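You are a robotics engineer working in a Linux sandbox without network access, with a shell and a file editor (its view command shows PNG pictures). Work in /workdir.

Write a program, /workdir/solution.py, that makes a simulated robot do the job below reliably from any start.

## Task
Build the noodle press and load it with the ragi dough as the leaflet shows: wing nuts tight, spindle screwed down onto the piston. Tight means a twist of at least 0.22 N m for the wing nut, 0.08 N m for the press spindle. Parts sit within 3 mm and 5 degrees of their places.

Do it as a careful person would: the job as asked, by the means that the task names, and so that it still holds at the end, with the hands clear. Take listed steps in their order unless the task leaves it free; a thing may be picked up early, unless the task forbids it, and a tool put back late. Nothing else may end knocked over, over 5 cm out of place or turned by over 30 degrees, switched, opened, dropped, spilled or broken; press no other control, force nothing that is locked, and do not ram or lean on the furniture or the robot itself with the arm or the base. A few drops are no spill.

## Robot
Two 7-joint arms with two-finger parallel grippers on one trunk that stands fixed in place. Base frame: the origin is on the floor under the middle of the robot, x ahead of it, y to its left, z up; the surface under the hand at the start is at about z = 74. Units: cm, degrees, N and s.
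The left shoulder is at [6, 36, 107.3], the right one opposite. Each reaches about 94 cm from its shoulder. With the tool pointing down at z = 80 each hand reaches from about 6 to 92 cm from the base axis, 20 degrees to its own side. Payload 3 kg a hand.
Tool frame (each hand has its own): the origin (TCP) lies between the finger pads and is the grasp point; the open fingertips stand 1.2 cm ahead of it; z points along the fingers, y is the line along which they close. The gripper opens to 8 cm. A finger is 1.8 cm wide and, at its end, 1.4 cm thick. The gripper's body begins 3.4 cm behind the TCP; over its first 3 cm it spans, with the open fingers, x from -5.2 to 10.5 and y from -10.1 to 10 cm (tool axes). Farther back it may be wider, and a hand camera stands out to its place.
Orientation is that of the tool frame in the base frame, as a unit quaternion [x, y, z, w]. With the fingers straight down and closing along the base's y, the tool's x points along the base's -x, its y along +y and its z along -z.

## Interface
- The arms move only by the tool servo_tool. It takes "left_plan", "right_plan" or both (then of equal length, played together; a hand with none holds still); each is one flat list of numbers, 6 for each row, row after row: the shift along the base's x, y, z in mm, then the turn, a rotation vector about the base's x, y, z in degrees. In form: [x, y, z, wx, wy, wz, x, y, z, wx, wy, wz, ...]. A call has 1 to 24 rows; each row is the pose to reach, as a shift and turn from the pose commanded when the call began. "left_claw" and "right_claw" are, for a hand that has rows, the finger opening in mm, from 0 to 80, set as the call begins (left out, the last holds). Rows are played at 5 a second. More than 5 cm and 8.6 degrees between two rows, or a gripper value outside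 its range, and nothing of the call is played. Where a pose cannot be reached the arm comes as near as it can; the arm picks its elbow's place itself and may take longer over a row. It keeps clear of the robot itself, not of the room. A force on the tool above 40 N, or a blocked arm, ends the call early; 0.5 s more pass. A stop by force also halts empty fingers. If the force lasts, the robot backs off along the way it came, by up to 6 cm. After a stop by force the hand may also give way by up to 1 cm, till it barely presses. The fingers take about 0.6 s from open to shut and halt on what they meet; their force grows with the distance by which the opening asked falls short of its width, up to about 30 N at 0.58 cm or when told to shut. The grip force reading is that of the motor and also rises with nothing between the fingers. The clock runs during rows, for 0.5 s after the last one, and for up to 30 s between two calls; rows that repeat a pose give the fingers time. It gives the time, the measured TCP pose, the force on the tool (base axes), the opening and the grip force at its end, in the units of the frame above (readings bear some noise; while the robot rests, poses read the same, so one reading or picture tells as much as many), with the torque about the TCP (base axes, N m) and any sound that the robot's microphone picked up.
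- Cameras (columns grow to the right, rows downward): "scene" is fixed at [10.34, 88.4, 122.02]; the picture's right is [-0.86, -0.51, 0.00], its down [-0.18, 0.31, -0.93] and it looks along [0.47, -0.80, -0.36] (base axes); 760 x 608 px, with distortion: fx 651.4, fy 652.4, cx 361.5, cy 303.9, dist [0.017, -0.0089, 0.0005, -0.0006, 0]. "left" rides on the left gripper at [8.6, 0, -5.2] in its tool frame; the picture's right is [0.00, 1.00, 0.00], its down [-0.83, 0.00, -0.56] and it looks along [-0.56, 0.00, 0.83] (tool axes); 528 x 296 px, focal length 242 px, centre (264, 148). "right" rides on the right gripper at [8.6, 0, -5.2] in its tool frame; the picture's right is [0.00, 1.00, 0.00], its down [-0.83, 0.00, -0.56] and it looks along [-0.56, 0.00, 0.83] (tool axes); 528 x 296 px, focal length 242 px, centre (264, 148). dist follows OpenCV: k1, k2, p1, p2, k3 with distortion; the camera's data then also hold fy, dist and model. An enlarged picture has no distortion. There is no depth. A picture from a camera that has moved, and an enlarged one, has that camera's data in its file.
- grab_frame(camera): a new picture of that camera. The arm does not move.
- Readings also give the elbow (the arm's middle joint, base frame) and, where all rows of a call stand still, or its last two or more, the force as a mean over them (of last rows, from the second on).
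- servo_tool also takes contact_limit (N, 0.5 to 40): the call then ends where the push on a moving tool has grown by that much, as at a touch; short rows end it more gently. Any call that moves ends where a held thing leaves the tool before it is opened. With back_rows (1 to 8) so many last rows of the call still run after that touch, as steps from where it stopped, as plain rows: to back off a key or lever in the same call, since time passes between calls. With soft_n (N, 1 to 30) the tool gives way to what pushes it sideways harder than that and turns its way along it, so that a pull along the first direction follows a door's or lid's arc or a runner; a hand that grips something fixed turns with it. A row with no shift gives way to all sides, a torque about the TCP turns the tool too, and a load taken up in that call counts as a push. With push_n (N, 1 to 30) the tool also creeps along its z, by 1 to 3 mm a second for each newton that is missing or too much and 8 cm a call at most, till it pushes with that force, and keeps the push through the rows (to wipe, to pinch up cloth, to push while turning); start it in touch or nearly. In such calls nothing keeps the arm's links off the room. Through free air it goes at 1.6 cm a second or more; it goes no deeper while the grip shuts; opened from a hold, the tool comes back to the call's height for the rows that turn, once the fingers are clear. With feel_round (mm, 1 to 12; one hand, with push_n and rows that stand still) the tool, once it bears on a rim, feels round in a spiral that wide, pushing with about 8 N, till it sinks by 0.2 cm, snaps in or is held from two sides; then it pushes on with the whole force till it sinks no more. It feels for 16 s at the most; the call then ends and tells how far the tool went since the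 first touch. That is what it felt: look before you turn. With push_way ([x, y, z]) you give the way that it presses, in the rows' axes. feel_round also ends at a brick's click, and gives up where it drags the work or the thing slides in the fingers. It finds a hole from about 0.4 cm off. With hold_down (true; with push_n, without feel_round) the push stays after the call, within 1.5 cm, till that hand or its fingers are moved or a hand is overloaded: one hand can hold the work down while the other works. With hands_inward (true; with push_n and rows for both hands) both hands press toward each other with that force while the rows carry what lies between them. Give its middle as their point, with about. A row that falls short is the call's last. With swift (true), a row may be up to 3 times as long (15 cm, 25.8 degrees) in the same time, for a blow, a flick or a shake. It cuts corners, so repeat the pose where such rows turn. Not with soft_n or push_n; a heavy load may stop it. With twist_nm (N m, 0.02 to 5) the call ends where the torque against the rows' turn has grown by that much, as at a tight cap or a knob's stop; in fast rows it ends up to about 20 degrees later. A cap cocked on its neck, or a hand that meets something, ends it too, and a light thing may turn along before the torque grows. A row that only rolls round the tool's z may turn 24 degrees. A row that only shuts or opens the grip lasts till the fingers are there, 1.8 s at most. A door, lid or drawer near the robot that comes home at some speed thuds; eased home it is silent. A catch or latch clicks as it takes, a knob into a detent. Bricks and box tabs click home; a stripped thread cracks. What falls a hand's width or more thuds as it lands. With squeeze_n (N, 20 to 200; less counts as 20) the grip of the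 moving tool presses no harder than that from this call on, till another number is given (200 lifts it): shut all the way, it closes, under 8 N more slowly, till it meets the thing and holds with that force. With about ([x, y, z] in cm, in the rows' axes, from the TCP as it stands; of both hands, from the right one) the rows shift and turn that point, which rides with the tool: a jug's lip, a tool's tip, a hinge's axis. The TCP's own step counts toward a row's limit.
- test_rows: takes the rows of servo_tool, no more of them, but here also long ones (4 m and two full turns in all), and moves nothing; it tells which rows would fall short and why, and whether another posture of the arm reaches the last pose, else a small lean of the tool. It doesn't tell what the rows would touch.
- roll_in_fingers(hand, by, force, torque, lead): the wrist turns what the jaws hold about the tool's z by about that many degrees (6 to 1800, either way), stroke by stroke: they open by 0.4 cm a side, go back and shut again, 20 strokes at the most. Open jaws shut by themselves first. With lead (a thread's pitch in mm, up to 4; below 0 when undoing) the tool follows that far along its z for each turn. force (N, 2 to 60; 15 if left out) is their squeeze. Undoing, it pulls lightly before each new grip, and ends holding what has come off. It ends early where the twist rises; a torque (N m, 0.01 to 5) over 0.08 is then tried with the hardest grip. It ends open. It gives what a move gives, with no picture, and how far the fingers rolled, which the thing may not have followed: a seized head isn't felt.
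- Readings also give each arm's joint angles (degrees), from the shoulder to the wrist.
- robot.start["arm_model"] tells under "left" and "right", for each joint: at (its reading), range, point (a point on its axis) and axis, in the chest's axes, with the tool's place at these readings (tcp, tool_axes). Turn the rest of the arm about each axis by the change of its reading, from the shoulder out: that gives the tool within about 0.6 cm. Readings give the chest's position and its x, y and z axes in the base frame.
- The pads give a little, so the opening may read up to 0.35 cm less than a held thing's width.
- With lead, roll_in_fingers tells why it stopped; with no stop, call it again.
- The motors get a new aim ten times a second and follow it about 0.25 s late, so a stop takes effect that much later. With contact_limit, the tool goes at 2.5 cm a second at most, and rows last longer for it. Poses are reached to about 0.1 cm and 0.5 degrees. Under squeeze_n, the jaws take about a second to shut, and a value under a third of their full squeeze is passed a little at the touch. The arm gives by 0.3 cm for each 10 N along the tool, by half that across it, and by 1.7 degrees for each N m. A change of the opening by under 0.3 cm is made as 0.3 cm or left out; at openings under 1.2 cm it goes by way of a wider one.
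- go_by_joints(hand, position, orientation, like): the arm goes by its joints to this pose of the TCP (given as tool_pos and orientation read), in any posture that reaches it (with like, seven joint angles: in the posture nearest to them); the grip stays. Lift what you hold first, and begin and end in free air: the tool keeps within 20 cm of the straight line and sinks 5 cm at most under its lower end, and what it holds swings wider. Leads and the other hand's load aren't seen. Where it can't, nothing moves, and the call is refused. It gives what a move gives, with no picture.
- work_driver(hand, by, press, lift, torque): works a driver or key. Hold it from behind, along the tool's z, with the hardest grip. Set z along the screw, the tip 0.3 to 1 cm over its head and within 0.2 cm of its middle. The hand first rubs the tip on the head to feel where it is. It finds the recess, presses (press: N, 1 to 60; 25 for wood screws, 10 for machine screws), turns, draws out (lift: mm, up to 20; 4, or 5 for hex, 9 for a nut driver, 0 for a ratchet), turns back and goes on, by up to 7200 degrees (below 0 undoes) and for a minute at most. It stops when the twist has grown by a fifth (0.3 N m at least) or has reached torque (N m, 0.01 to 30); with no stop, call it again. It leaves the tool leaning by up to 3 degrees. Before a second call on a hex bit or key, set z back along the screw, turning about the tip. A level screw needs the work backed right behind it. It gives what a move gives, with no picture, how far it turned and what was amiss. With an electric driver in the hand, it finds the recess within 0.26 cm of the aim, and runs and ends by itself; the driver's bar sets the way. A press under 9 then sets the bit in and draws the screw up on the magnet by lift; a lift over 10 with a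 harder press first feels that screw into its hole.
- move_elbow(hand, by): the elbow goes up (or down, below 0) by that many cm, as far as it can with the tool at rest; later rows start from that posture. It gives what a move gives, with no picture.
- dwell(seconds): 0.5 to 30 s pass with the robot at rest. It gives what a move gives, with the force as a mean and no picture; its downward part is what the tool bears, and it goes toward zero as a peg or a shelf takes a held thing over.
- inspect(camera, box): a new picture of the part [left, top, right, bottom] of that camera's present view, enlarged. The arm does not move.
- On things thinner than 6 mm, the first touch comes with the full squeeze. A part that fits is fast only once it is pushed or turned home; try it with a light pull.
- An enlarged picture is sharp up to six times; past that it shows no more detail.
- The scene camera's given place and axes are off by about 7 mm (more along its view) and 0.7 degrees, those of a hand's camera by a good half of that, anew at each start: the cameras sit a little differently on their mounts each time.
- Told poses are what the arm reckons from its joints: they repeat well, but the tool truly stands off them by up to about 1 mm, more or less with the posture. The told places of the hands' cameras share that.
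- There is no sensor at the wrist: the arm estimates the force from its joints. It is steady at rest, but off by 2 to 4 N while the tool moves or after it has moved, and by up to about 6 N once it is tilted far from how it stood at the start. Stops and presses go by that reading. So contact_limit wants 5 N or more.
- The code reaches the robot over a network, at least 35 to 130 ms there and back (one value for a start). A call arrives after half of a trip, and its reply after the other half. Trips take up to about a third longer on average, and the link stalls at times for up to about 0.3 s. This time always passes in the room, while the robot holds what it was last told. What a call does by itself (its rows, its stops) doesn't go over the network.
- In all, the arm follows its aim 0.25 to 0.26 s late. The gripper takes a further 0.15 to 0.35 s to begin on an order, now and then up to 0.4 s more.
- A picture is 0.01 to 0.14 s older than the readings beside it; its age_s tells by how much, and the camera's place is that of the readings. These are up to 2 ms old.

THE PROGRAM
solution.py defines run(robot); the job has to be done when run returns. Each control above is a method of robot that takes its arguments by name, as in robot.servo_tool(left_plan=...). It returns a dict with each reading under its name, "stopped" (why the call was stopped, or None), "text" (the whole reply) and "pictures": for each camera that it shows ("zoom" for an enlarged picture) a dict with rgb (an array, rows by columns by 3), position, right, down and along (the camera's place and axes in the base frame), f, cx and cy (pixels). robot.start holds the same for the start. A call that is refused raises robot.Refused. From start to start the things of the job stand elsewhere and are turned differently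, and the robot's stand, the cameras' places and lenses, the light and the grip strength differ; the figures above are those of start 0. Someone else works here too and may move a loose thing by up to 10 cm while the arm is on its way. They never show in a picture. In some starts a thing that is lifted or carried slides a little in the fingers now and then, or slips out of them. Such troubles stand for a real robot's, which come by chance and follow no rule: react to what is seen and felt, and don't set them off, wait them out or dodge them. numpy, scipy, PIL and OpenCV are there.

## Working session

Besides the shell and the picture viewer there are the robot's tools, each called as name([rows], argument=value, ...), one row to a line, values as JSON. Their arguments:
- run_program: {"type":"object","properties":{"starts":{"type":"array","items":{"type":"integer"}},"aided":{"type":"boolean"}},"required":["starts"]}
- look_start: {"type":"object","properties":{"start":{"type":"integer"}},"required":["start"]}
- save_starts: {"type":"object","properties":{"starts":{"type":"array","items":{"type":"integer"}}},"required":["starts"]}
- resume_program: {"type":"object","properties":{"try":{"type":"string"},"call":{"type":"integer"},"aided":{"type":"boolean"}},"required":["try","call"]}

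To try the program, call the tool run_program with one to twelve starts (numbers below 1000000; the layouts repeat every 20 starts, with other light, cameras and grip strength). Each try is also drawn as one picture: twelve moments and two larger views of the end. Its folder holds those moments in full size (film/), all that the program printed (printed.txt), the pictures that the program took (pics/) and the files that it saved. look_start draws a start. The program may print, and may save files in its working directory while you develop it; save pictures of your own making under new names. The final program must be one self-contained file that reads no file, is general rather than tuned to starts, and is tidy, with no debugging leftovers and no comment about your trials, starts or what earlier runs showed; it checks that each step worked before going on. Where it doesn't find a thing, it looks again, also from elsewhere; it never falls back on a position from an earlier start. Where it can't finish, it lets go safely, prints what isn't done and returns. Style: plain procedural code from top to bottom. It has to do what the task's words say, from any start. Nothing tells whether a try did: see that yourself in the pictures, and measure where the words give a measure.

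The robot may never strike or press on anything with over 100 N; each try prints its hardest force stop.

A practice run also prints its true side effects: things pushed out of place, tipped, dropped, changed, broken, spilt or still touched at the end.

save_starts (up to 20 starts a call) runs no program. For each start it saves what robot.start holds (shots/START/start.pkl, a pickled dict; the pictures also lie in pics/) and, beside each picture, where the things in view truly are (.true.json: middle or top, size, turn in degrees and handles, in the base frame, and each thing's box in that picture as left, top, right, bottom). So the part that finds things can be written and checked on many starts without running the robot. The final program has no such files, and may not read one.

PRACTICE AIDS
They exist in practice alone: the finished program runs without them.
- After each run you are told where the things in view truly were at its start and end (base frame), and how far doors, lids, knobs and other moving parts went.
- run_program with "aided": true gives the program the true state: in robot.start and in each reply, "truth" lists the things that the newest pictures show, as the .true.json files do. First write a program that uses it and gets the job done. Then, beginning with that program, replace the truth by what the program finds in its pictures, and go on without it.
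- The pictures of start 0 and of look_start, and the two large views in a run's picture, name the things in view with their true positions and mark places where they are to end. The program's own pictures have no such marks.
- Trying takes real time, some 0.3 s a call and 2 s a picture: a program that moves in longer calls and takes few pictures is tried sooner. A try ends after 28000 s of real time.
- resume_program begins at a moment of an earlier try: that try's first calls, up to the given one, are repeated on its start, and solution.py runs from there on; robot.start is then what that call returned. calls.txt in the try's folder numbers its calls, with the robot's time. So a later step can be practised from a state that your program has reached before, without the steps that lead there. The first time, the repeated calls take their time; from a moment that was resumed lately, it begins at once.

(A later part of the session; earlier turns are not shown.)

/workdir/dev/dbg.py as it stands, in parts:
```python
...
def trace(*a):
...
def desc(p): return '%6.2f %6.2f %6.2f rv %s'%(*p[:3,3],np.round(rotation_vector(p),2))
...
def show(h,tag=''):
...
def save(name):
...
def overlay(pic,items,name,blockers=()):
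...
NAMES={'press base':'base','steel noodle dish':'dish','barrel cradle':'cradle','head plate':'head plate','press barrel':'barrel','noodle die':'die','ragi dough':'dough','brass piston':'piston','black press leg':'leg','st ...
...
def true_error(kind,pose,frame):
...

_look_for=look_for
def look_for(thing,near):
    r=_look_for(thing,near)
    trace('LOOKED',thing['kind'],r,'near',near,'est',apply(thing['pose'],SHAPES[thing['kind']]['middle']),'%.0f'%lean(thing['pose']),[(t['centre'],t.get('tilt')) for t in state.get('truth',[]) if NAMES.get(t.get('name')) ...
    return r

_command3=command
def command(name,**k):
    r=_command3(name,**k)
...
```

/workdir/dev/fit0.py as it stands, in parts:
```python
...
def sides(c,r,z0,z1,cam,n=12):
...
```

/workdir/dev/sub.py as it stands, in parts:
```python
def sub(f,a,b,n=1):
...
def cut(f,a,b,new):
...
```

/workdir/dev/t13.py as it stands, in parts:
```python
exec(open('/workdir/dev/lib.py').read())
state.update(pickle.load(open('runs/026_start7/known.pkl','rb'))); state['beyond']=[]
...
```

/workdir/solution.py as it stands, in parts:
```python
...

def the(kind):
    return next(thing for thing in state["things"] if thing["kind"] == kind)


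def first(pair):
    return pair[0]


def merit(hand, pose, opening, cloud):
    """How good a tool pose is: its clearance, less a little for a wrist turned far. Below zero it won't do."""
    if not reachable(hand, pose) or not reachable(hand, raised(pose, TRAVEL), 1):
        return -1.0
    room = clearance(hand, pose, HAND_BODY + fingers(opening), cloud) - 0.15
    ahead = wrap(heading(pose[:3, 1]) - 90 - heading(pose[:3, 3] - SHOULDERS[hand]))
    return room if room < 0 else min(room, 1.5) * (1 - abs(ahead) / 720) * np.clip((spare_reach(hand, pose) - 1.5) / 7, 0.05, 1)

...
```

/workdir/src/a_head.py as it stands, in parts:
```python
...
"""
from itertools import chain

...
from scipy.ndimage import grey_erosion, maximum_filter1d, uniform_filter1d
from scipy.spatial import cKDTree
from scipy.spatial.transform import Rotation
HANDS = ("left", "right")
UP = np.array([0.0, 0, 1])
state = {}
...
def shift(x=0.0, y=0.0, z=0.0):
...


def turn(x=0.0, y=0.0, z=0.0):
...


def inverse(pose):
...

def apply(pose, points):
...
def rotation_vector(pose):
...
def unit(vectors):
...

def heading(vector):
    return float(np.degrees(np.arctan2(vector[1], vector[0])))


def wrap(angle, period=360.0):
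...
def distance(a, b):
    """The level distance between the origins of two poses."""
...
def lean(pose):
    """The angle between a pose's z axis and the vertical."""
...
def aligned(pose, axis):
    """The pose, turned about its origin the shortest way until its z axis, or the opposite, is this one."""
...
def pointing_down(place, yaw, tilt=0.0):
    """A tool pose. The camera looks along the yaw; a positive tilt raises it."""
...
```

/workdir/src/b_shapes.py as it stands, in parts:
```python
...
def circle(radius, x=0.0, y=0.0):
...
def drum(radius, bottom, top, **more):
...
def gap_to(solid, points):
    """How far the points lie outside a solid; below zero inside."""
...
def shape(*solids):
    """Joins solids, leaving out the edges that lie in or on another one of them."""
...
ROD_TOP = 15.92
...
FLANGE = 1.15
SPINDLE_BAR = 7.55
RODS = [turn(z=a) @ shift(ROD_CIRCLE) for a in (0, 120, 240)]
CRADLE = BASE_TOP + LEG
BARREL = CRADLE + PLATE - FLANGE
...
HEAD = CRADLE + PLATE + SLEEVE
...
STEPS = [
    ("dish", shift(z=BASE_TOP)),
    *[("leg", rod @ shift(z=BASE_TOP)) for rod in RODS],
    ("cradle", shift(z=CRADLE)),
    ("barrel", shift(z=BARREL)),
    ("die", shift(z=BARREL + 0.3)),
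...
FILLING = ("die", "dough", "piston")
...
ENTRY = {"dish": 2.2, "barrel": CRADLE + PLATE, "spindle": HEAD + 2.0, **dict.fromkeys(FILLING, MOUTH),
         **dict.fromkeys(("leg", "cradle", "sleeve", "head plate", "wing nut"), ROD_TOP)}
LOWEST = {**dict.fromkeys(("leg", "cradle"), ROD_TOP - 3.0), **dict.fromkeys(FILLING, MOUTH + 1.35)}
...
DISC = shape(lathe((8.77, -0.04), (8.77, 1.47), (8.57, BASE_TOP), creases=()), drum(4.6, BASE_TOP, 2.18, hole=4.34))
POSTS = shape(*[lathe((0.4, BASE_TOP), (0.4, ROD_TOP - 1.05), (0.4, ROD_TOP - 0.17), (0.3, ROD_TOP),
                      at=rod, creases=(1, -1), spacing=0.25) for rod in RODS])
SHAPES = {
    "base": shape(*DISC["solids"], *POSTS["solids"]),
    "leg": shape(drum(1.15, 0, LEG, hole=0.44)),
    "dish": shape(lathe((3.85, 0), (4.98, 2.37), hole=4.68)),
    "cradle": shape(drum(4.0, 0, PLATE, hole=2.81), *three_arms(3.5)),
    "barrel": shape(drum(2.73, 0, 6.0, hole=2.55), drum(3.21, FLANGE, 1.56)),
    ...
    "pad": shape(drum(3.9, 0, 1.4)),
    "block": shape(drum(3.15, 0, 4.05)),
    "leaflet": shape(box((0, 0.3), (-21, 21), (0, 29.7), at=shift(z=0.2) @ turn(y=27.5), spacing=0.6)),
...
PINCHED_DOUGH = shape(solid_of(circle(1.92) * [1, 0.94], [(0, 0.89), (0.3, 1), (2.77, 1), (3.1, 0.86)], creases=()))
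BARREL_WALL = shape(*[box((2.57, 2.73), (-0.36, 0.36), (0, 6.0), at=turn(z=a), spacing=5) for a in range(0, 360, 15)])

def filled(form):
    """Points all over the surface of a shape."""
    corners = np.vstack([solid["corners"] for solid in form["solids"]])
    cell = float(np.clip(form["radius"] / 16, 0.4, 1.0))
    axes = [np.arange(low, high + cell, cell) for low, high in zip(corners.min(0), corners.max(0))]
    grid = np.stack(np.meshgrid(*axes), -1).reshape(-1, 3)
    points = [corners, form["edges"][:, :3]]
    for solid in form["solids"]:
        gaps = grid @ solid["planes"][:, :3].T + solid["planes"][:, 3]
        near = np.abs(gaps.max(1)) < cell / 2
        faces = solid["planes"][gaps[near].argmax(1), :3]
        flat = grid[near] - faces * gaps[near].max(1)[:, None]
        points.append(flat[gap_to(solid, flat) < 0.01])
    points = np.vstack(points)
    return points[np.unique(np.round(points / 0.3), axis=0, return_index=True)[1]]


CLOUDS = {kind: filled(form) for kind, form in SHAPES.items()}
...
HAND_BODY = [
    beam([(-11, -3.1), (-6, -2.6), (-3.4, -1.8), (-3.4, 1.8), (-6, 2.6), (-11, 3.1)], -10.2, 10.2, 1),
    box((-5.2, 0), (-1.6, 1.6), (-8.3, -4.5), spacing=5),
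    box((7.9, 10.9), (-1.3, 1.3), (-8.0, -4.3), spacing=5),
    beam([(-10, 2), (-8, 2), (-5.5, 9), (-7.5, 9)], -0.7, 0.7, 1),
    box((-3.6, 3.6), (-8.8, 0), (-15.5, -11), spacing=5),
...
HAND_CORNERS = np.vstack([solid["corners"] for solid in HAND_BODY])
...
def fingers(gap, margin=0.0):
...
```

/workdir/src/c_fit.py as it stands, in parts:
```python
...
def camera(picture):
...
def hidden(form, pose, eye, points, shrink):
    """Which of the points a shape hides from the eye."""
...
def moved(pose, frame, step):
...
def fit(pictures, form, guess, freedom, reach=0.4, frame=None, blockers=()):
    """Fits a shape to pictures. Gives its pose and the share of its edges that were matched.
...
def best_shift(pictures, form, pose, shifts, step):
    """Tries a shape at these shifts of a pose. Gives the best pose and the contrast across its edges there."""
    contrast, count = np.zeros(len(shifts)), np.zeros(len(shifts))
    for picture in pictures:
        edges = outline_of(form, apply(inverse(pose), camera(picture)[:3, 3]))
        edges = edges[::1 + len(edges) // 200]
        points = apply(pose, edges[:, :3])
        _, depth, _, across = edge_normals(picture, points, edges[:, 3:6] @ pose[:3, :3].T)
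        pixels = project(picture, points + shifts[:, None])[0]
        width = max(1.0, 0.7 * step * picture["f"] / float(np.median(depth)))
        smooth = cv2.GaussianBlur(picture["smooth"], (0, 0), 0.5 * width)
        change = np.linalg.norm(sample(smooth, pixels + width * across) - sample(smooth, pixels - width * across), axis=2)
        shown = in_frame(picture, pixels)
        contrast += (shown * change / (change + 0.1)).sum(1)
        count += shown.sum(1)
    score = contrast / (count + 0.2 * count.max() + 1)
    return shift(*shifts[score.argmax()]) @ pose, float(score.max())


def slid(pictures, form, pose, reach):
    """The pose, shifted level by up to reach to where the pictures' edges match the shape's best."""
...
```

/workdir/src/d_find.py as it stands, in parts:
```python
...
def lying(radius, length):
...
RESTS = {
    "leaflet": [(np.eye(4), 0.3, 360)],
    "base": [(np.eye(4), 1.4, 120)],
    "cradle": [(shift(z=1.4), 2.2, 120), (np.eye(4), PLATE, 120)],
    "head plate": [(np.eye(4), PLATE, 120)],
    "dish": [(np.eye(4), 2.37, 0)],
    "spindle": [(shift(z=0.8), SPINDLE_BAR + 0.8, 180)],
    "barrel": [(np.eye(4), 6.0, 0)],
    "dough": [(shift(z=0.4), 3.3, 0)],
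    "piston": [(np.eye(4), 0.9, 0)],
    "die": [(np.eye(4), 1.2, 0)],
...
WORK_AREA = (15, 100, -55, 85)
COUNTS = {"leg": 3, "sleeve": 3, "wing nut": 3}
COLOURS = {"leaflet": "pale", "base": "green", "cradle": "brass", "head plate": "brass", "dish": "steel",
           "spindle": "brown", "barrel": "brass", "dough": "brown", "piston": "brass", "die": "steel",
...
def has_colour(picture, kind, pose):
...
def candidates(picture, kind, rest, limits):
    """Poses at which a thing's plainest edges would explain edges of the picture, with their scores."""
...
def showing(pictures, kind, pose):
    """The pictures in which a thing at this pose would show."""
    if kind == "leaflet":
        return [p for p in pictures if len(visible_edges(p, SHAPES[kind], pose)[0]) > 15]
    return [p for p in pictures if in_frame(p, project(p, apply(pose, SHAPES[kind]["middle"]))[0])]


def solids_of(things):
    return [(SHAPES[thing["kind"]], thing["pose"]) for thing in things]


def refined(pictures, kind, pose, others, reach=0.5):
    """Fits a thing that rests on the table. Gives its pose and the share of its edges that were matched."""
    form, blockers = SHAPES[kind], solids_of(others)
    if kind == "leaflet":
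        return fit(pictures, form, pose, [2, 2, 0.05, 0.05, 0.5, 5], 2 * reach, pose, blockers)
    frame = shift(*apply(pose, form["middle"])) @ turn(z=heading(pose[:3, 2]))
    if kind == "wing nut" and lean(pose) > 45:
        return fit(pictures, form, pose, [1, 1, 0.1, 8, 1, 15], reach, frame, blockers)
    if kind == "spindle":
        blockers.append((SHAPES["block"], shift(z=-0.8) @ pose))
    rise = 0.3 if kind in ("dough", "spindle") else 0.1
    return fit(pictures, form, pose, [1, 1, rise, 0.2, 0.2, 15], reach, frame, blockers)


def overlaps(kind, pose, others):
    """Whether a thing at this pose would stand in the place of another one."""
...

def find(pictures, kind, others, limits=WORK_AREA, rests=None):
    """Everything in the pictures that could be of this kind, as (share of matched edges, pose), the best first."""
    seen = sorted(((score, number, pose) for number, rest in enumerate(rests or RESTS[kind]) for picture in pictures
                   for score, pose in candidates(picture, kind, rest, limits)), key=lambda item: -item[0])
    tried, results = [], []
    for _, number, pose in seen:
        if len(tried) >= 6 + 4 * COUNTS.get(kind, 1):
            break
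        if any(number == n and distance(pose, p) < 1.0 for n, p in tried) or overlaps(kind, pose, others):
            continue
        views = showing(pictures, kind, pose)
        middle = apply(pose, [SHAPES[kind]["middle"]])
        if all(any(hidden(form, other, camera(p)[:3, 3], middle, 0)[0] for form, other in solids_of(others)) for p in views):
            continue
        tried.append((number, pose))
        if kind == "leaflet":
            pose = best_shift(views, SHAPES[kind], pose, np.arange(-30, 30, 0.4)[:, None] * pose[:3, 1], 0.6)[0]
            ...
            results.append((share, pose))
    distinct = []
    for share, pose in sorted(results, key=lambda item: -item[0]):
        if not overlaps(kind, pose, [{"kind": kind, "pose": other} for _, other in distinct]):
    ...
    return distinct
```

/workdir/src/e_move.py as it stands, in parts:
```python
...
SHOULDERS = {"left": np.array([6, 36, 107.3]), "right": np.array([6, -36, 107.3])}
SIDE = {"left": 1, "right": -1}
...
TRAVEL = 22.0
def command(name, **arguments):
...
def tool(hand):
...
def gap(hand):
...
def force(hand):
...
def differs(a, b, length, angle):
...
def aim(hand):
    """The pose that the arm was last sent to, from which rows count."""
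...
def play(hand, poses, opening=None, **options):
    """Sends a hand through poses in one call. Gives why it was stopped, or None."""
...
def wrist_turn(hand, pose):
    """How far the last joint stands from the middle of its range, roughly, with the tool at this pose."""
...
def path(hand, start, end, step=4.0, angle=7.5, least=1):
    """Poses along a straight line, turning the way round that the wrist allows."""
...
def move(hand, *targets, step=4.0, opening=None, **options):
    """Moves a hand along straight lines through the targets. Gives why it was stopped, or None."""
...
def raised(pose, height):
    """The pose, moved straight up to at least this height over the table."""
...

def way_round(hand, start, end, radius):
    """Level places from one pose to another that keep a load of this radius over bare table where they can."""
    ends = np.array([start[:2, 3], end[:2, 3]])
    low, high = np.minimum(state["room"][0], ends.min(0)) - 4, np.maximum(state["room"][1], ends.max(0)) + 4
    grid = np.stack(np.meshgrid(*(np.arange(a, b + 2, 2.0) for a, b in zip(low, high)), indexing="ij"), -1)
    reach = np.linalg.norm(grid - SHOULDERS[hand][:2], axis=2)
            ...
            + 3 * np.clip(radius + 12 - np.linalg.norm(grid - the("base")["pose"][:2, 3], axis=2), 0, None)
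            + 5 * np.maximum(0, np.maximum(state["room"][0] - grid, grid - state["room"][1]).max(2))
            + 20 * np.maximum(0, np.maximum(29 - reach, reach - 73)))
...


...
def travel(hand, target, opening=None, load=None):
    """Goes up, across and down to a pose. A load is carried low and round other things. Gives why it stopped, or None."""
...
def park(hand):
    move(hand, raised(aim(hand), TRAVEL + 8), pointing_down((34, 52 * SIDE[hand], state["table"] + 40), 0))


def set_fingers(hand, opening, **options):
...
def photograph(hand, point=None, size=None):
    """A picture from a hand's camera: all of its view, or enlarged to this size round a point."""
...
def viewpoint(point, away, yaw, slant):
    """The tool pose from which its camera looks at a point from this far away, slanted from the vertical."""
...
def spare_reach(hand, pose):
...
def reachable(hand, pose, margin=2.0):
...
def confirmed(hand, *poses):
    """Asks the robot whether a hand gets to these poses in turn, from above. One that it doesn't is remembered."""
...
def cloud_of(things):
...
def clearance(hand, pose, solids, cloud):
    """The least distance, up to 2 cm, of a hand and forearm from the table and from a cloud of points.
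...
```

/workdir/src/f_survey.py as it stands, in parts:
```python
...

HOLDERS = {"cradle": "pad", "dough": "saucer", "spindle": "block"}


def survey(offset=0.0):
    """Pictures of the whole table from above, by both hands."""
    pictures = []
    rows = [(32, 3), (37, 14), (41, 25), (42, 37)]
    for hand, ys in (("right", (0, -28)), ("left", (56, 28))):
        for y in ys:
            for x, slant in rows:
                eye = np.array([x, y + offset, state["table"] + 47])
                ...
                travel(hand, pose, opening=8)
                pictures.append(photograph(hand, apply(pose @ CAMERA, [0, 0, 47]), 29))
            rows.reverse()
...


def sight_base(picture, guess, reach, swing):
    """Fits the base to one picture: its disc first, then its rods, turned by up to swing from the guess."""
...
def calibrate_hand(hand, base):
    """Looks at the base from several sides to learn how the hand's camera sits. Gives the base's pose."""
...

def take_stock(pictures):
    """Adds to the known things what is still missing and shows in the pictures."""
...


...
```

View /tmp/m1.png

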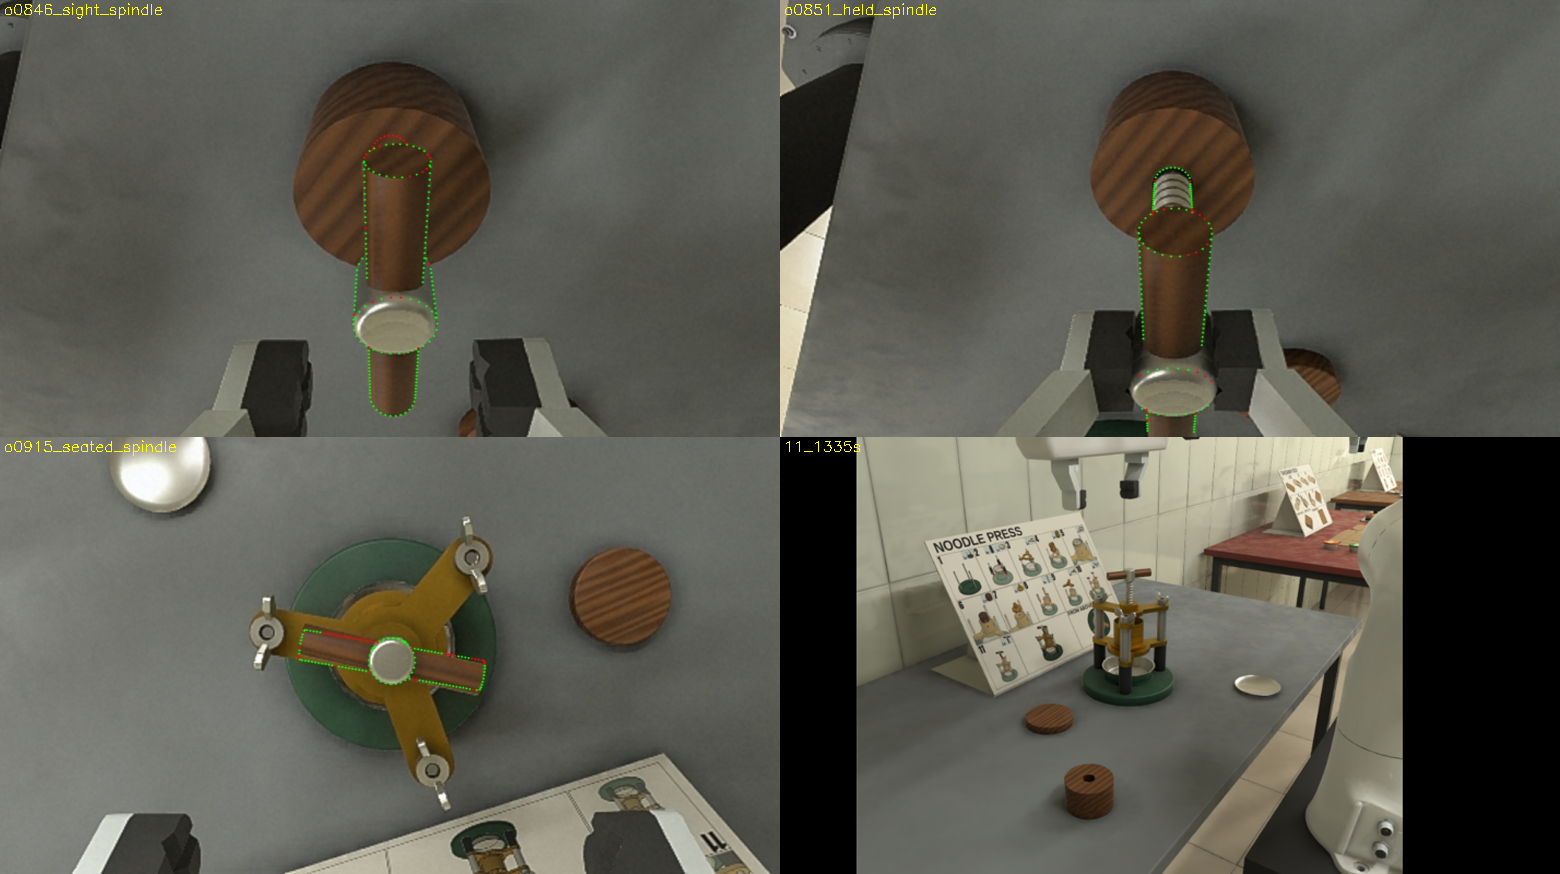

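```bash
cd /workdir && cp -r src /tmp/src_031 && cat > src/g_grip.py <<'E'
# ---------------------------------------------------------------- choosing grips

# For parts gripped from above across their axis: the height of the grip and their width there.
ACROSS = {"leg": (5.0, 2.3), "sleeve": (5.5, 1.8), "barrel": (5.6, 5.46), "die": (1.6, 4.72), "dough": (2.7, 3.84),
          "piston": (3.0, 1.56), "head plate": (2.15, 3.4)}
# For parts that lie on their side: the same, and how far from upright they may be let go.
SIDEWAYS = {"leg": (4.5, 2.3, 0), "sleeve": (5.2, 1.8, 0), "barrel": (4.6, 5.46, 0), "dough": (2.0, 3.84, 10),
            "piston": (2.3, 1.56, 26), "wing nut": (1.55, 4.14, 26), "spindle": (5.3, 1.4, 0)}
REVERSIBLE = ("leg", "sleeve", "dough")
SYMMETRY = {"cradle": 120, "head plate": 120, "wing nut": 180, "spindle": 180}
PLAY = 1.6


def grips(kind):
    """The tool poses, in a part's own frame, in which it goes into the press, each with the width between the pads."""
    if kind in ACROSS:
        height, width = ACROSS[kind]
        return [(pointing_down((0, 0, height), yaw), width) for yaw in range(0, SYMMETRY.get(kind, 15), 15)]
    if kind == "dish":
        return [(shift(4.78, 0, 2.25) @ turn(y=24) @ pointing_down((0, 0, 0), side), 0.3) for side in (90, -90)]
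    if kind == "cradle":
        return [(turn(z=a) @ pointing_down((3.4, 0, 1.3), side), 1.2) for a in (45, 60, 75) for side in (90, -90)]
    if kind == "wing nut":
        return [(pointing_down((0, 0, 1.55), 0), 1.76)]
    return [(pointing_down((0, 0, SPINDLE_BAR + 0.3), 0), 1.96)]


def alike(kind, pose):
    """All the poses in which a part looks as it does in this one."""
    return [pose @ turn(z=a) for a in range(0, 360, SYMMETRY.get(kind, 15))]


def reversed_pose(kind, pose):
    return pose @ shift(z=2 * SHAPES[kind]["middle"][2]) @ turn(x=180)


def stood(pose, short=0.0):
    """The pose, turned the shortest way until its z axis is this far from pointing up."""
    angle = np.degrees(np.arccos(np.clip(pose[2, 2], -1, 1))) - short
    return shift(*pose[:3, 3]) @ turn(*unit(np.cross(pose[:3, 2], UP)) * angle) @ shift(*-pose[:3, 3]) @ pose


def rested(kind, pose, spot):
    """The pose, shifted to rest on the table with its middle over a spot. An upright spindle rests in its block."""
    corners = apply(pose, np.vstack([solid["corners"] for solid in SHAPES[kind]["solids"]]))
    floor = state["table"] + (SOCKET if kind == "spindle" and lean(pose) < 45 else 0)
    return shift(*(spot - middle_of(kind, pose)[:2]), floor - corners[:, 2].min()) @ pose


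def merit(hand, pose, opening, cloud):
    """How good a tool pose is: its clearance, less for a stretched arm or a wrist turned far. Below zero it won't do."""
    if not reachable(hand, pose) or not reachable(hand, raised(pose, TRAVEL), 1):
        return -1.0
    room = clearance(hand, pose, HAND_BODY + fingers(opening), cloud) - 0.15
    ahead = wrap(heading(pose[:3, 1]) - 90 - heading(pose[:3, 3] - SHOULDERS[hand]))
    ease = (1 - abs(ahead) / 720) * np.clip((spare_reach(hand, pose) - 1.5) / 7, 0.05, 1)
    return room if room < 0 else min(room, 1.5) * ease


def best_pose(hand, poses, opening, cloud):
    return max(((merit(hand, pose, opening, cloud), pose) for pose in poses), key=first, default=(-1.0, None))


def route(thing, seat):
    """The best way to take an upright part straight to its seat: hand, tool poses at both ends and width. Or None."""
    kind, cloud, options = thing["kind"], cloud_of(apart_from(thing)), []
    for hand in HANDS:
        for grip, width in grips(kind):
            near, start = best_pose(hand, [pose @ grip for pose in alike(kind, thing["pose"])], width + PLAY, cloud)
            ends = [shift(z=0.6) @ raised(pose @ grip, LOWEST.get(kind, 0)) for pose in alike(kind, seat)]
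            far, end = best_pose(hand, ends, width + 1, cloud) if near > 0 else (-1, None)
            options.append((min(near, far) * (near + far + 4), hand, start, end, width))
    best = max(options, key=first)
    return best[1:] if best[0] > 0 else None


def finger_height(pose, opening):
    return min(apply(pose, solid["corners"])[:, 2].min() for solid in fingers(opening)) - state["table"]


def side_grips(kind, pose):
    """Grips on a part that lies or leans: a cost, the tool pose, the width, and the part with its upper end named."""
    height, width, _ = SIDEWAYS[kind]
    length = 2 * SHAPES[kind]["middle"][2]
    ends = [pose, reversed_pose(kind, pose)] if kind in REVERSIBLE else [pose]
    pinches = [(abs(roll) / 30, end, height, yaw, roll, width)
               for end in ends for yaw in (0, 180) for roll in ((0,) if kind == "wing nut" else (0, 18, -18))]
    if length < 8 - PLAY and kind != "dough":
        pinches += [(0.5 + abs(skew) / 50, pose, length / 2, yaw + skew, 0, length + abs(skew) / 40)
                    for yaw in (90, -90) for skew in (0, 14, -14, 28, -28) if abs(skew) * length < 100]
    for cost, end, level, yaw, roll, span in pinches:
        over = pointing_down(apply(end, [0, 0, level]), heading(end[:3, 2]) + yaw) @ turn(x=roll)
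        for tilt, back in product((0, -13, 13, -23, 23, -37, 37, -46, 46), (0.3, 0.7)):
            start = over @ turn(y=tilt) @ shift(z=-back)
            lift = max(0.0, 0.15 - finger_height(start, span + PLAY))
            if lift + back < 0.95:
                yield cost + abs(tilt) / 500 + (back - 0.3) / 2, shift(z=lift) @ start, span, end


def holds(thing):
    """Ways to take a part and set it down again: a cost, the tool pose, the width, and how the part is let go."""
    kind, pose = thing["kind"], thing["pose"]
    if pose[2, 2] > 0.8:
        return [(abs(tilt) / 40, shift(z=abs(tilt) / 90) @ same @ grip @ turn(y=tilt), width, 0, pose)
                for grip, width in grips(kind) for same in alike(kind, pose) for tilt in (0, -14, 14, -26, 26, 40)]
    if kind not in SIDEWAYS:
        return []
    return [(cost + (2 if short == 90 else short / 100), start, width, short, end)
            for cost, start, width, end in side_grips(kind, pose)
            for short in (0, 10, 18, 26, 90) if short == 90 or short <= SIDEWAYS[kind][2] and width == SIDEWAYS[kind][1]]


def free_spots(thing, cloud):
    """Places among the things on the table, the roomiest first, where both hands reach if they can."""
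    spots = np.array(list(product(np.arange(*WORK_AREA[:2], 1.5), np.arange(*WORK_AREA[2:], 1.5))))
    spots = spots[outside(spots) < 0]
    room = cKDTree(cloud[:, :2]).query(spots)[0] - SHAPES[thing["kind"]]["radius"]
    far = np.max([np.linalg.norm(spots - SHOULDERS[hand][:2], axis=1) for hand in HANDS], axis=0)
    chosen = []
    for i in np.argsort(0.25 * np.maximum(far, 70) - np.minimum(room, 9)):
        if room[i] > 1.5 and all(np.linalg.norm(spots[i] - spot) > 5 for spot in chosen):
            chosen.append(spots[i])
    return chosen[:25]


def resting_place(hand, thing, grip, lie, width, seat=None):
    """The tool pose that sets a part down, tilted as it is in lie, where it can be taken on to its seat. Or None."""
    kind, around = thing["kind"], cloud_of(others_than(thing))
    upright = lean(lie) < 45
    for spot in [the("block")["pose"][:2, 3]] if kind == "spindle" and upright else free_spots(thing, around):
        parts = [rested(kind, turn(z=yaw) @ lie, spot) for yaw in range(0, 360, 20)]
        parts = [part for part in parts if upright or abs(wrap(heading(part[:3, 2]) - 180)) < 30]
        good, end = best_pose(hand, [part @ inverse(grip) for part in parts], width + PLAY, around)
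        if good > 0.05 and (seat is None or not upright or route({**thing, "pose": stood(end @ grip)}, seat)):
            return end
    return None


def fits_table(kind, grip, lie, width):
    """Whether a hand stays off the table, and off the part itself, when it sets down a part that is tilted so."""
    end = rested(kind, lie, np.zeros(2)) @ inverse(grip)
    return (apply(end, HAND_CORNERS)[:, 2].min() > state["table"] and finger_height(end, width) > 0.02
            and apply(end, [0, 0, -20.7])[2] > state["table"] + 8
            and gap_to(HAND_BODY[0], apply(grip, CLOUDS[kind])).min() > 0.2)


def relay(thing, seat):
    """A way to set a part down, upright if it can be, where it is easier to take: hand, tool poses and width. Or None."""
    kind, cloud, options = thing["kind"], cloud_of(apart_from(thing)), []
    for cost, start, width, short, part in sorted(holds(thing), key=first):
        if len(options) > 40 or options and cost > min(map(first, options)) + 3:
            break
        grip, lie = inverse(start) @ part, stood(part, short)
        for hand in HANDS if fits_table(kind, grip, lie, width) else ():
            good = merit(hand, start, width + PLAY, cloud)
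            if good > 0:
                options.append((cost - min(good, 0.6) + (hand != state["working"]) / 100, hand, start, width, grip, lie))
    for cost, hand, start, width, grip, lie in sorted(options, key=first):
        end = resting_place(hand, thing, grip, lie, width, seat)
        if end is not None:
            trace('relay',kind,hand,'cost %.2f lean %.0f tool %.0f>%.0f width %.1f'%(cost,lean(lie),lean(start),lean(end),width),end[:3,3]) #D
            thing["pose"] = start @ grip
            return hand, start, end, width
    return None


E
python - <<'E'
import sys; sys.path.insert(0,'/workdir/dev')
from sub import *
sub('a_head.py','from itertools import chain','from itertools import chain, product')
sub('a_head.py','from scipy.spatial import cKDTree','from scipy.spatial import ConvexHull, cKDTree')
sub('a_head.py','''def heading(vector):''','''def first(items):
    return items[0]


def heading(vector):''')
sub('b_shapes.py','SPINDLE_BAR = 7.55\n','SPINDLE_BAR = 7.55\nSOCKET = 0.8\n')
sub('b_shapes.py','"block": shape(drum(3.15, 0, 4.05)),','"block": shape(drum(3.15, 0, 4.05, hole=0.8)),')
sub('b_shapes.py','''def filled(form):''','''def middle_of(kind, pose):
    return apply(pose, SHAPES[kind]["middle"])


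def filled(form):''')
for f in ('d_find.py',):
    sub(f,'apply(pose, SHAPES[kind]["middle"])','middle_of(kind, pose)',0)
sub('d_find.py','''    "spindle": [(shift(z=0.8), SPINDLE_BAR + 0.8, 180)],
    "barrel": [(np.eye(4), 6.0, 0)],
    "dough": [(shift(z=0.4), 3.3, 0)],
    "piston": [(np.eye(4), 0.9, 0)],''','''    "spindle": [(shift(z=SOCKET), SPINDLE_BAR + SOCKET, 180), (turn(y=-2) @ lying(0.85, 8.4) @ turn(z=90), 0.9, 360)],
    "barrel": [(np.eye(4), 6.0, 0), (shift(z=3.0) @ turn(y=96) @ shift(z=-3), 3.0, 360)],
    "dough": [(shift(z=0.4), 3.3, 0), (np.eye(4), 2.9, 0), (lying(1.92, 3.1), 1.92, 180)],
    "piston": [(np.eye(4), 0.9, 0), (shift(z=1.92) @ turn(y=125) @ shift(z=-0.92), 1.9, 360)],''')
sub('d_find.py','''    if kind == "spindle":
        blockers.append((SHAPES["block"], shift(z=-0.8) @ pose))''','''    if kind == "spindle" and lean(pose) < 45:
        blockers.append((SHAPES["block"], shift(z=-SOCKET) @ pose))''')
sub('d_find.py','''def solids_of(things):''','''def the(kind):
    return next(thing for thing in state["things"] if thing["kind"] == kind)


def others_than(thing):
    return [other for other in state["things"] if other is not thing]


def apart_from(thing):
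    """The other things, leaving out the holder on which this one stands."""
    return [other for other in others_than(thing) if other["kind"] != HOLDERS.get(thing["kind"])
            or distance(other["pose"], thing["pose"]) > 1.5 or lean(thing["pose"]) > 10]


def solids_of(things):''')
sub('f_survey.py','''HOLDERS = {"cradle": "pad", "dough": "saucer", "spindle": "block"}


''','')
sub('d_find.py','''COLOURS = {''','''HOLDERS = {"cradle": "pad", "dough": "saucer", "spindle": "block"}
COLOURS = {''')
cut('d_find.py','''    distinct = []
''',None,'''    return distinct(kind, results)


def find_leaning(pictures, kind, others, limits):
    """Like find, for a part that may lean on something or lie on the press."""
    form, (x, y), results = SHAPES[kind], the("base")["pose"][:2, 3], []
    tilts = [np.eye(4), *(turn(z=a) @ turn(y=b) @ turn(z=-a) for a in range(0, 360, 45) for b in (11, 26))]
    press = max(limits[0], x - 10), min(limits[1], x + 10), max(limits[2], y - 10), min(limits[3], y + 10)
    for height, area in ((1.0, limits), (CRADLE + 2, press), (HEAD + 0.5, press)):
        seen = [(score, picture, level + height, pose) for resting, level, period in RESTS[kind] for picture in pictures
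                for score, pose in candidates(picture, kind, (shift(z=height) @ resting, level + height, period), area)]
        for _, picture, level, pose in sorted(seen, key=first, reverse=True)[:10]:
            pivot = shift(*middle_of(kind, pose)[:2], state["table"] + level)
            ray = pivot[:3, 3] - camera(picture)[:3, 3]
            shifts = np.arange(-2.5, 2.6, 0.2)[:, None] * ray / ray[2]
            pose = max((best_shift(pictures, form, pivot @ tilt @ inverse(pivot) @ pose, shifts, 0.2) for tilt in tilts), key=share_of)[0]
            pose, share = fit(pictures, form, pose, [1, 1, 1, 12, 12, 12], 0.6, shift(*middle_of(kind, pose)), solids_of(others))
            if not overlaps(kind, pose, others) and apply(pose, CLOUDS[kind])[:, 2].min() > state["table"] - 0.3:
                results.append((share, pose))
    return distinct(kind, results)


''')
sub('d_find.py','''def find(pictures, kind,''','''def distinct(kind, results):
    kept = []
    for share, pose in sorted(results, key=first, reverse=True):
        if not overlaps(kind, pose, [{"kind": kind, "pose": other} for _, other in kept]):
            kept.append((share, pose))
    return kept


def find(pictures, kind,''')
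sub('d_find.py','''for score, pose in candidates(picture, kind, rest, limits)), key=lambda item: -item[0])''','''for score, pose in candidates(picture, kind, rest, limits)), key=first, reverse=True)''')
# hull of the known things
sub('e_move.py','''def way_round(''','''def outside(places):
    """How far level places lie outside the part of the table on which things were seen."""
    return (places @ state["room"][:, :2].T + state["room"][:, 2]).max(-1)


def way_round(''')
sub('e_move.py','''    low, high = np.minimum(state["room"][0], ends.min(0)) - 4, np.maximum(state["room"][1], ends.max(0)) + 4
''','''    low, high = ends.min(0) - 26, ends.max(0) + 26
''')
sub('e_move.py','''5 * np.maximum(0, np.maximum(state["room"][0] - grid, grid - state["room"][1]).max(2))''','''5 * np.maximum(0, outside(grid) + 1)''')
sub('e_move.py','''pointing_down((34, 52 * SIDE[hand], state["table"] + 40), 0)''','''pointing_down((28, 60 * SIDE[hand], state["table"] + 40), 20 * SIDE[hand])''')
sub('f_survey.py','''    rows = [(32, 3), (37, 14), (41, 25), (42, 37)]''','''    rows = [(30, 0, 35), (37, 14, 29), (41, 25, 29), (42, 37, 29)]''')
sub('f_survey.py','for x, slant in rows:','for x, slant, size in rows:')
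sub('f_survey.py','[0, 0, 47]), 29))','[0, 0, 47]), size))')
cut('f_survey.py','def take_stock(',None,'''def missing(kind):
    return COUNTS.get(kind, 1) - sum(thing["kind"] == kind for thing in state["things"])


def take_stock(pictures, thorough):
    """Adds to the known things what is still missing and shows in the pictures."""
    for kind in filter(missing, RESTS):
        for share, pose in find(pictures, kind, state["things"], rests=RESTS[kind][:None if thorough else 1])[:missing(kind)]:
            trace(kind,desc(pose),'%.2f'%share) #D
            if share > 0.45:
                state["things"].append({"kind": kind, "pose": pose, "missed": []})
                if kind in HOLDERS:
                    state["things"].append({"kind": HOLDERS[kind], "pose": shift(*pose[:2, 3], state["table"])})


def find_base(pictures):
    """Adds the press base to the known things, and calibrates both hands' cameras on it."""
    seen = [item for picture in pictures for item in candidates(picture, "base", RESTS["base"][0], WORK_AREA)]
    base = max(seen, key=first, default=(0, None))[1]
    for hand in reversed(HANDS):
        base = None if base is None else calibrate_hand(hand, base)
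        if base is not None: trace(hand,'mount',desc(state['mount'][hand]),'base',desc(base)) #D
    if base is not None:
        state["things"].append({"kind": "base", "pose": base, "place": np.eye(4)})


def get_to_know():
    """Finds the things on the table, looking again from elsewhere while some are missing. Says whether all were found."""
    for offset in (0, 12, -12):
        pictures = survey(offset)
        if missing("base"):
            find_base(pictures)
        if not missing("base"):
            take_stock(pictures, thorough=offset != 0)
        if not any(map(missing, RESTS)):
            places = [thing["pose"][:2, 3] for thing in state["things"]]
            state["room"] = ConvexHull(places).equations
            return True
    print("Not found:", ", ".join(filter(missing, RESTS)))
    return False


''')
sub('c_fit.py','''        edges = edges[::1 + len(edges) // 200]
        points = apply(pose, edges[:, :3])
''','''        edges = edges[::1 + len(edges) // 200]
        for other, other_pose in picture["blockers"]:
            edges = edges[~hidden(other, other_pose, camera(picture)[:3, 3], apply(pose, edges[:, :3]), 0.025)]
        if len(edges) < 8:
            continue
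        points = apply(pose, edges[:, :3])
''')
E
cat > src/h_steps.py <<'E'
# ---------------------------------------------------------------- finding parts again

def close_up(hand, kind, pose):
    return photograph(hand, middle_of(kind, pose), 2 * SHAPES[kind]["radius"] + 2)


def views_of(point, away, angles):
    """Pictures of a point from these (yaw, slant) angles, each by a hand that gets there, the working one first."""
    for yaw, slant in angles:
        for hand in sorted(HANDS, key=lambda hand: hand != state["working"]):
            pose = viewpoint(point, away, heading(point - SHOULDERS[hand]) + yaw, slant)
            if reachable(hand, pose) and clearance(hand, pose, HAND_BODY + fingers(8), cloud_of(state["things"])) > 1.5:
                travel(hand, pose, opening=8)
                yield photograph(hand, point, 0.85 * away)
                break


def spot(thing, pictures, limits):
    """The likeliest pose of a part in pictures, with the share of its edges that were matched."""
    kind, best = thing["kind"], (0.0, None)
    others = [other for other in others_than(thing) if other["kind"] != HOLDERS.get(kind)]
    for search in (find, find_leaning):
        if best[0] < 0.7 and (search is find or len(pictures) < 8):
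            found = [(share, pose) for share, pose in search(pictures, kind, others, limits)
                     if outside(pose[:2, 3]) < 14 and sum(not differs(pose, old, 0.6, 20) for old in thing["missed"]) < 2]
            for share, pose in found[:3]: trace('spot',search.__name__,kind,middle_of(kind,pose),'lean %.0f'%lean(pose),'%.2f'%share) #D
            best = max([best, *found], key=first)
    return best


def look_round(thing, place):
    """Looks for a part round a level place, from several sides. Gives its likeliest pose, with the share matched."""
    point = np.r_[place, state["table"]]
    pictures = list(views_of(point, 38, ((0, 12), (50, 30), (-50, 30), (0, 38))))
    return spot(thing, pictures, (place[0] - 15, place[0] + 15, place[1] - 17, place[1] + 17))


def look_for(thing):
    """Finds a part that isn't where it was: near there first, then all over the table. Says whether it did."""
    kind = thing["kind"]
    best = look_round(thing, thing["pose"][:2, 3])
    for offset in (0, 12, -12):
        if best[0] > 0.62:
            break
        share, pose = spot(thing, survey(offset), WORK_AREA)
        places = [pose[:2, 3]] if share > 0.3 else []
        for place in places + [the("base")["pose"][:2, 3]] * (offset == 0):
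            if best[0] <= 0.62:
                best = max(best, look_round(thing, place), key=first)
    share, pose = best
    if share < 0.45:
        return False
    thing["pose"] = reversed_pose(kind, pose) if kind in REVERSIBLE and pose[2, 2] < -0.5 else pose
    if kind in HOLDERS and lean(pose) < 5 and abs(pose[2, 3] - state["table"] - RESTS[kind][0][0][2, 3]) < 0.25:
        the(HOLDERS[kind])["pose"] = shift(*pose[:2, 3], state["table"])
    return True


def sight(hand, thing, reach):
    """Fits a loose part anew from where the hand is. Says whether it was there."""
    kind, known = thing["kind"], thing["pose"]
    picture = close_up(hand, kind, known)
    starts = [known, slid([picture], SHAPES[kind], known, reach)]
    pose, share = max((refined([picture], kind, start, others_than(thing), 0.25) for start in starts), key=share_of)
    trace('sight',kind,desc(inverse(known)@pose),'%.2f'%share); overlay(picture,[(SHAPES[kind],pose)],'sight '+kind) #D
    if share < 0.6 or not has_colour(picture, kind, pose):
        thing["missed"].append(known)
        return False
    if kind not in SYMMETRY:
        pose = shift(*pose[:3, 3] - known[:3, 3]) @ aligned(known, pose[:3, 2] if lean(known) > 30 else known[:3, 2])
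    ray = middle_of(kind, pose) - camera(picture)[:3, 3]
    thing["pose"] = shift(*ray * (middle_of(kind, known) - middle_of(kind, pose))[2] / ray[2]) @ pose
    return True


# ---------------------------------------------------------------- carrying parts

def let_go(hand, opening, rise):
    set_fingers(hand, opening)
    state["held"] = None
    move(hand, shift(z=rise) @ aim(hand), step=2)


def sight_held(hand):
    """Fits the held part to a new picture, as it may have slid or turned. Gives its pose and the share matched."""
    kind, grip, frame = state["held"]["kind"], state["grip"], tool(hand)
    picture = close_up(hand, kind, frame @ grip)
    form, freedom = SHAPES[kind], np.array([0.02, 0.1, 0.2, 2, 2, 2])
    if kind == "dough":
        form, freedom = PINCHED_DOUGH, freedom * [1, 0.3, 1, 0.1, 0.1, 0.1]
        grip = shift(*grip[:3, 3]) @ aligned(turn(x=180), grip[:3, 2])
    pose, share = fit([picture], form, frame @ grip, freedom, 0.4, frame, standing())
    if share < 0.8:
        slides = np.arange(0, 1.5, 0.1)[:, None] * (frame[:3, :3] @ unit(-frame[2, :3] * [1, 0, 1]))
        spins = range(-20, 21, 2) if kind in SYMMETRY else [0]
        starts = [best_shift([picture], form, frame @ turn(y=pivot) @ grip @ turn(z=spin), slides, 0.1)
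                  for pivot in (0, -5, 5, -11, 11) for spin in spins]
        for start, _ in sorted(starts, key=share_of)[-4:]:
            other, more = fit([picture], form, start, freedom * [2, 1, 1, 2, 2, 2], 0.3, frame, standing())
            more -= 0.05 + 0.08 * np.linalg.norm(middle_of(kind, other) - middle_of(kind, frame @ grip))
            if more > share:
                pose, share = other, more
    trace('held',kind,desc(inverse(frame)@pose@inverse(grip)),'%.2f'%share,'gap',gap(hand),true_error(kind,pose,frame)); overlay(picture,[(form,pose)],'held '+kind) #D
    return pose, share if kind != "dough" or has_colour(picture, kind, pose) else 0.0


def still_held(hand):
    """Looks how the part now sits in the fingers. Says whether it is still there; if not, the hand draws back."""
    thing = state["held"]
    pose, share = sight_held(hand) if gap(hand) > 0.15 else (None, 0.0)
    if pose is None or thing["kind"] == "dough" and share < 0.5:
        thing["pose"] = shift(*middle_of(thing["kind"], tool(hand) @ state["grip"])[:2] - thing["pose"][:2, 3]) @ thing["pose"]
        let_go(hand, gap(hand) + 1, 4)
        return False
    state["grip"] = inverse(tool(hand)) @ pose
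    return True


def pinch(hand, width):
    """Closes on something soft in short steps, and no farther than it takes to feel it."""
    for opening in width - np.array([0.28, 0.33, 0.38]):
        for more in (0.7, 0.34, 0):
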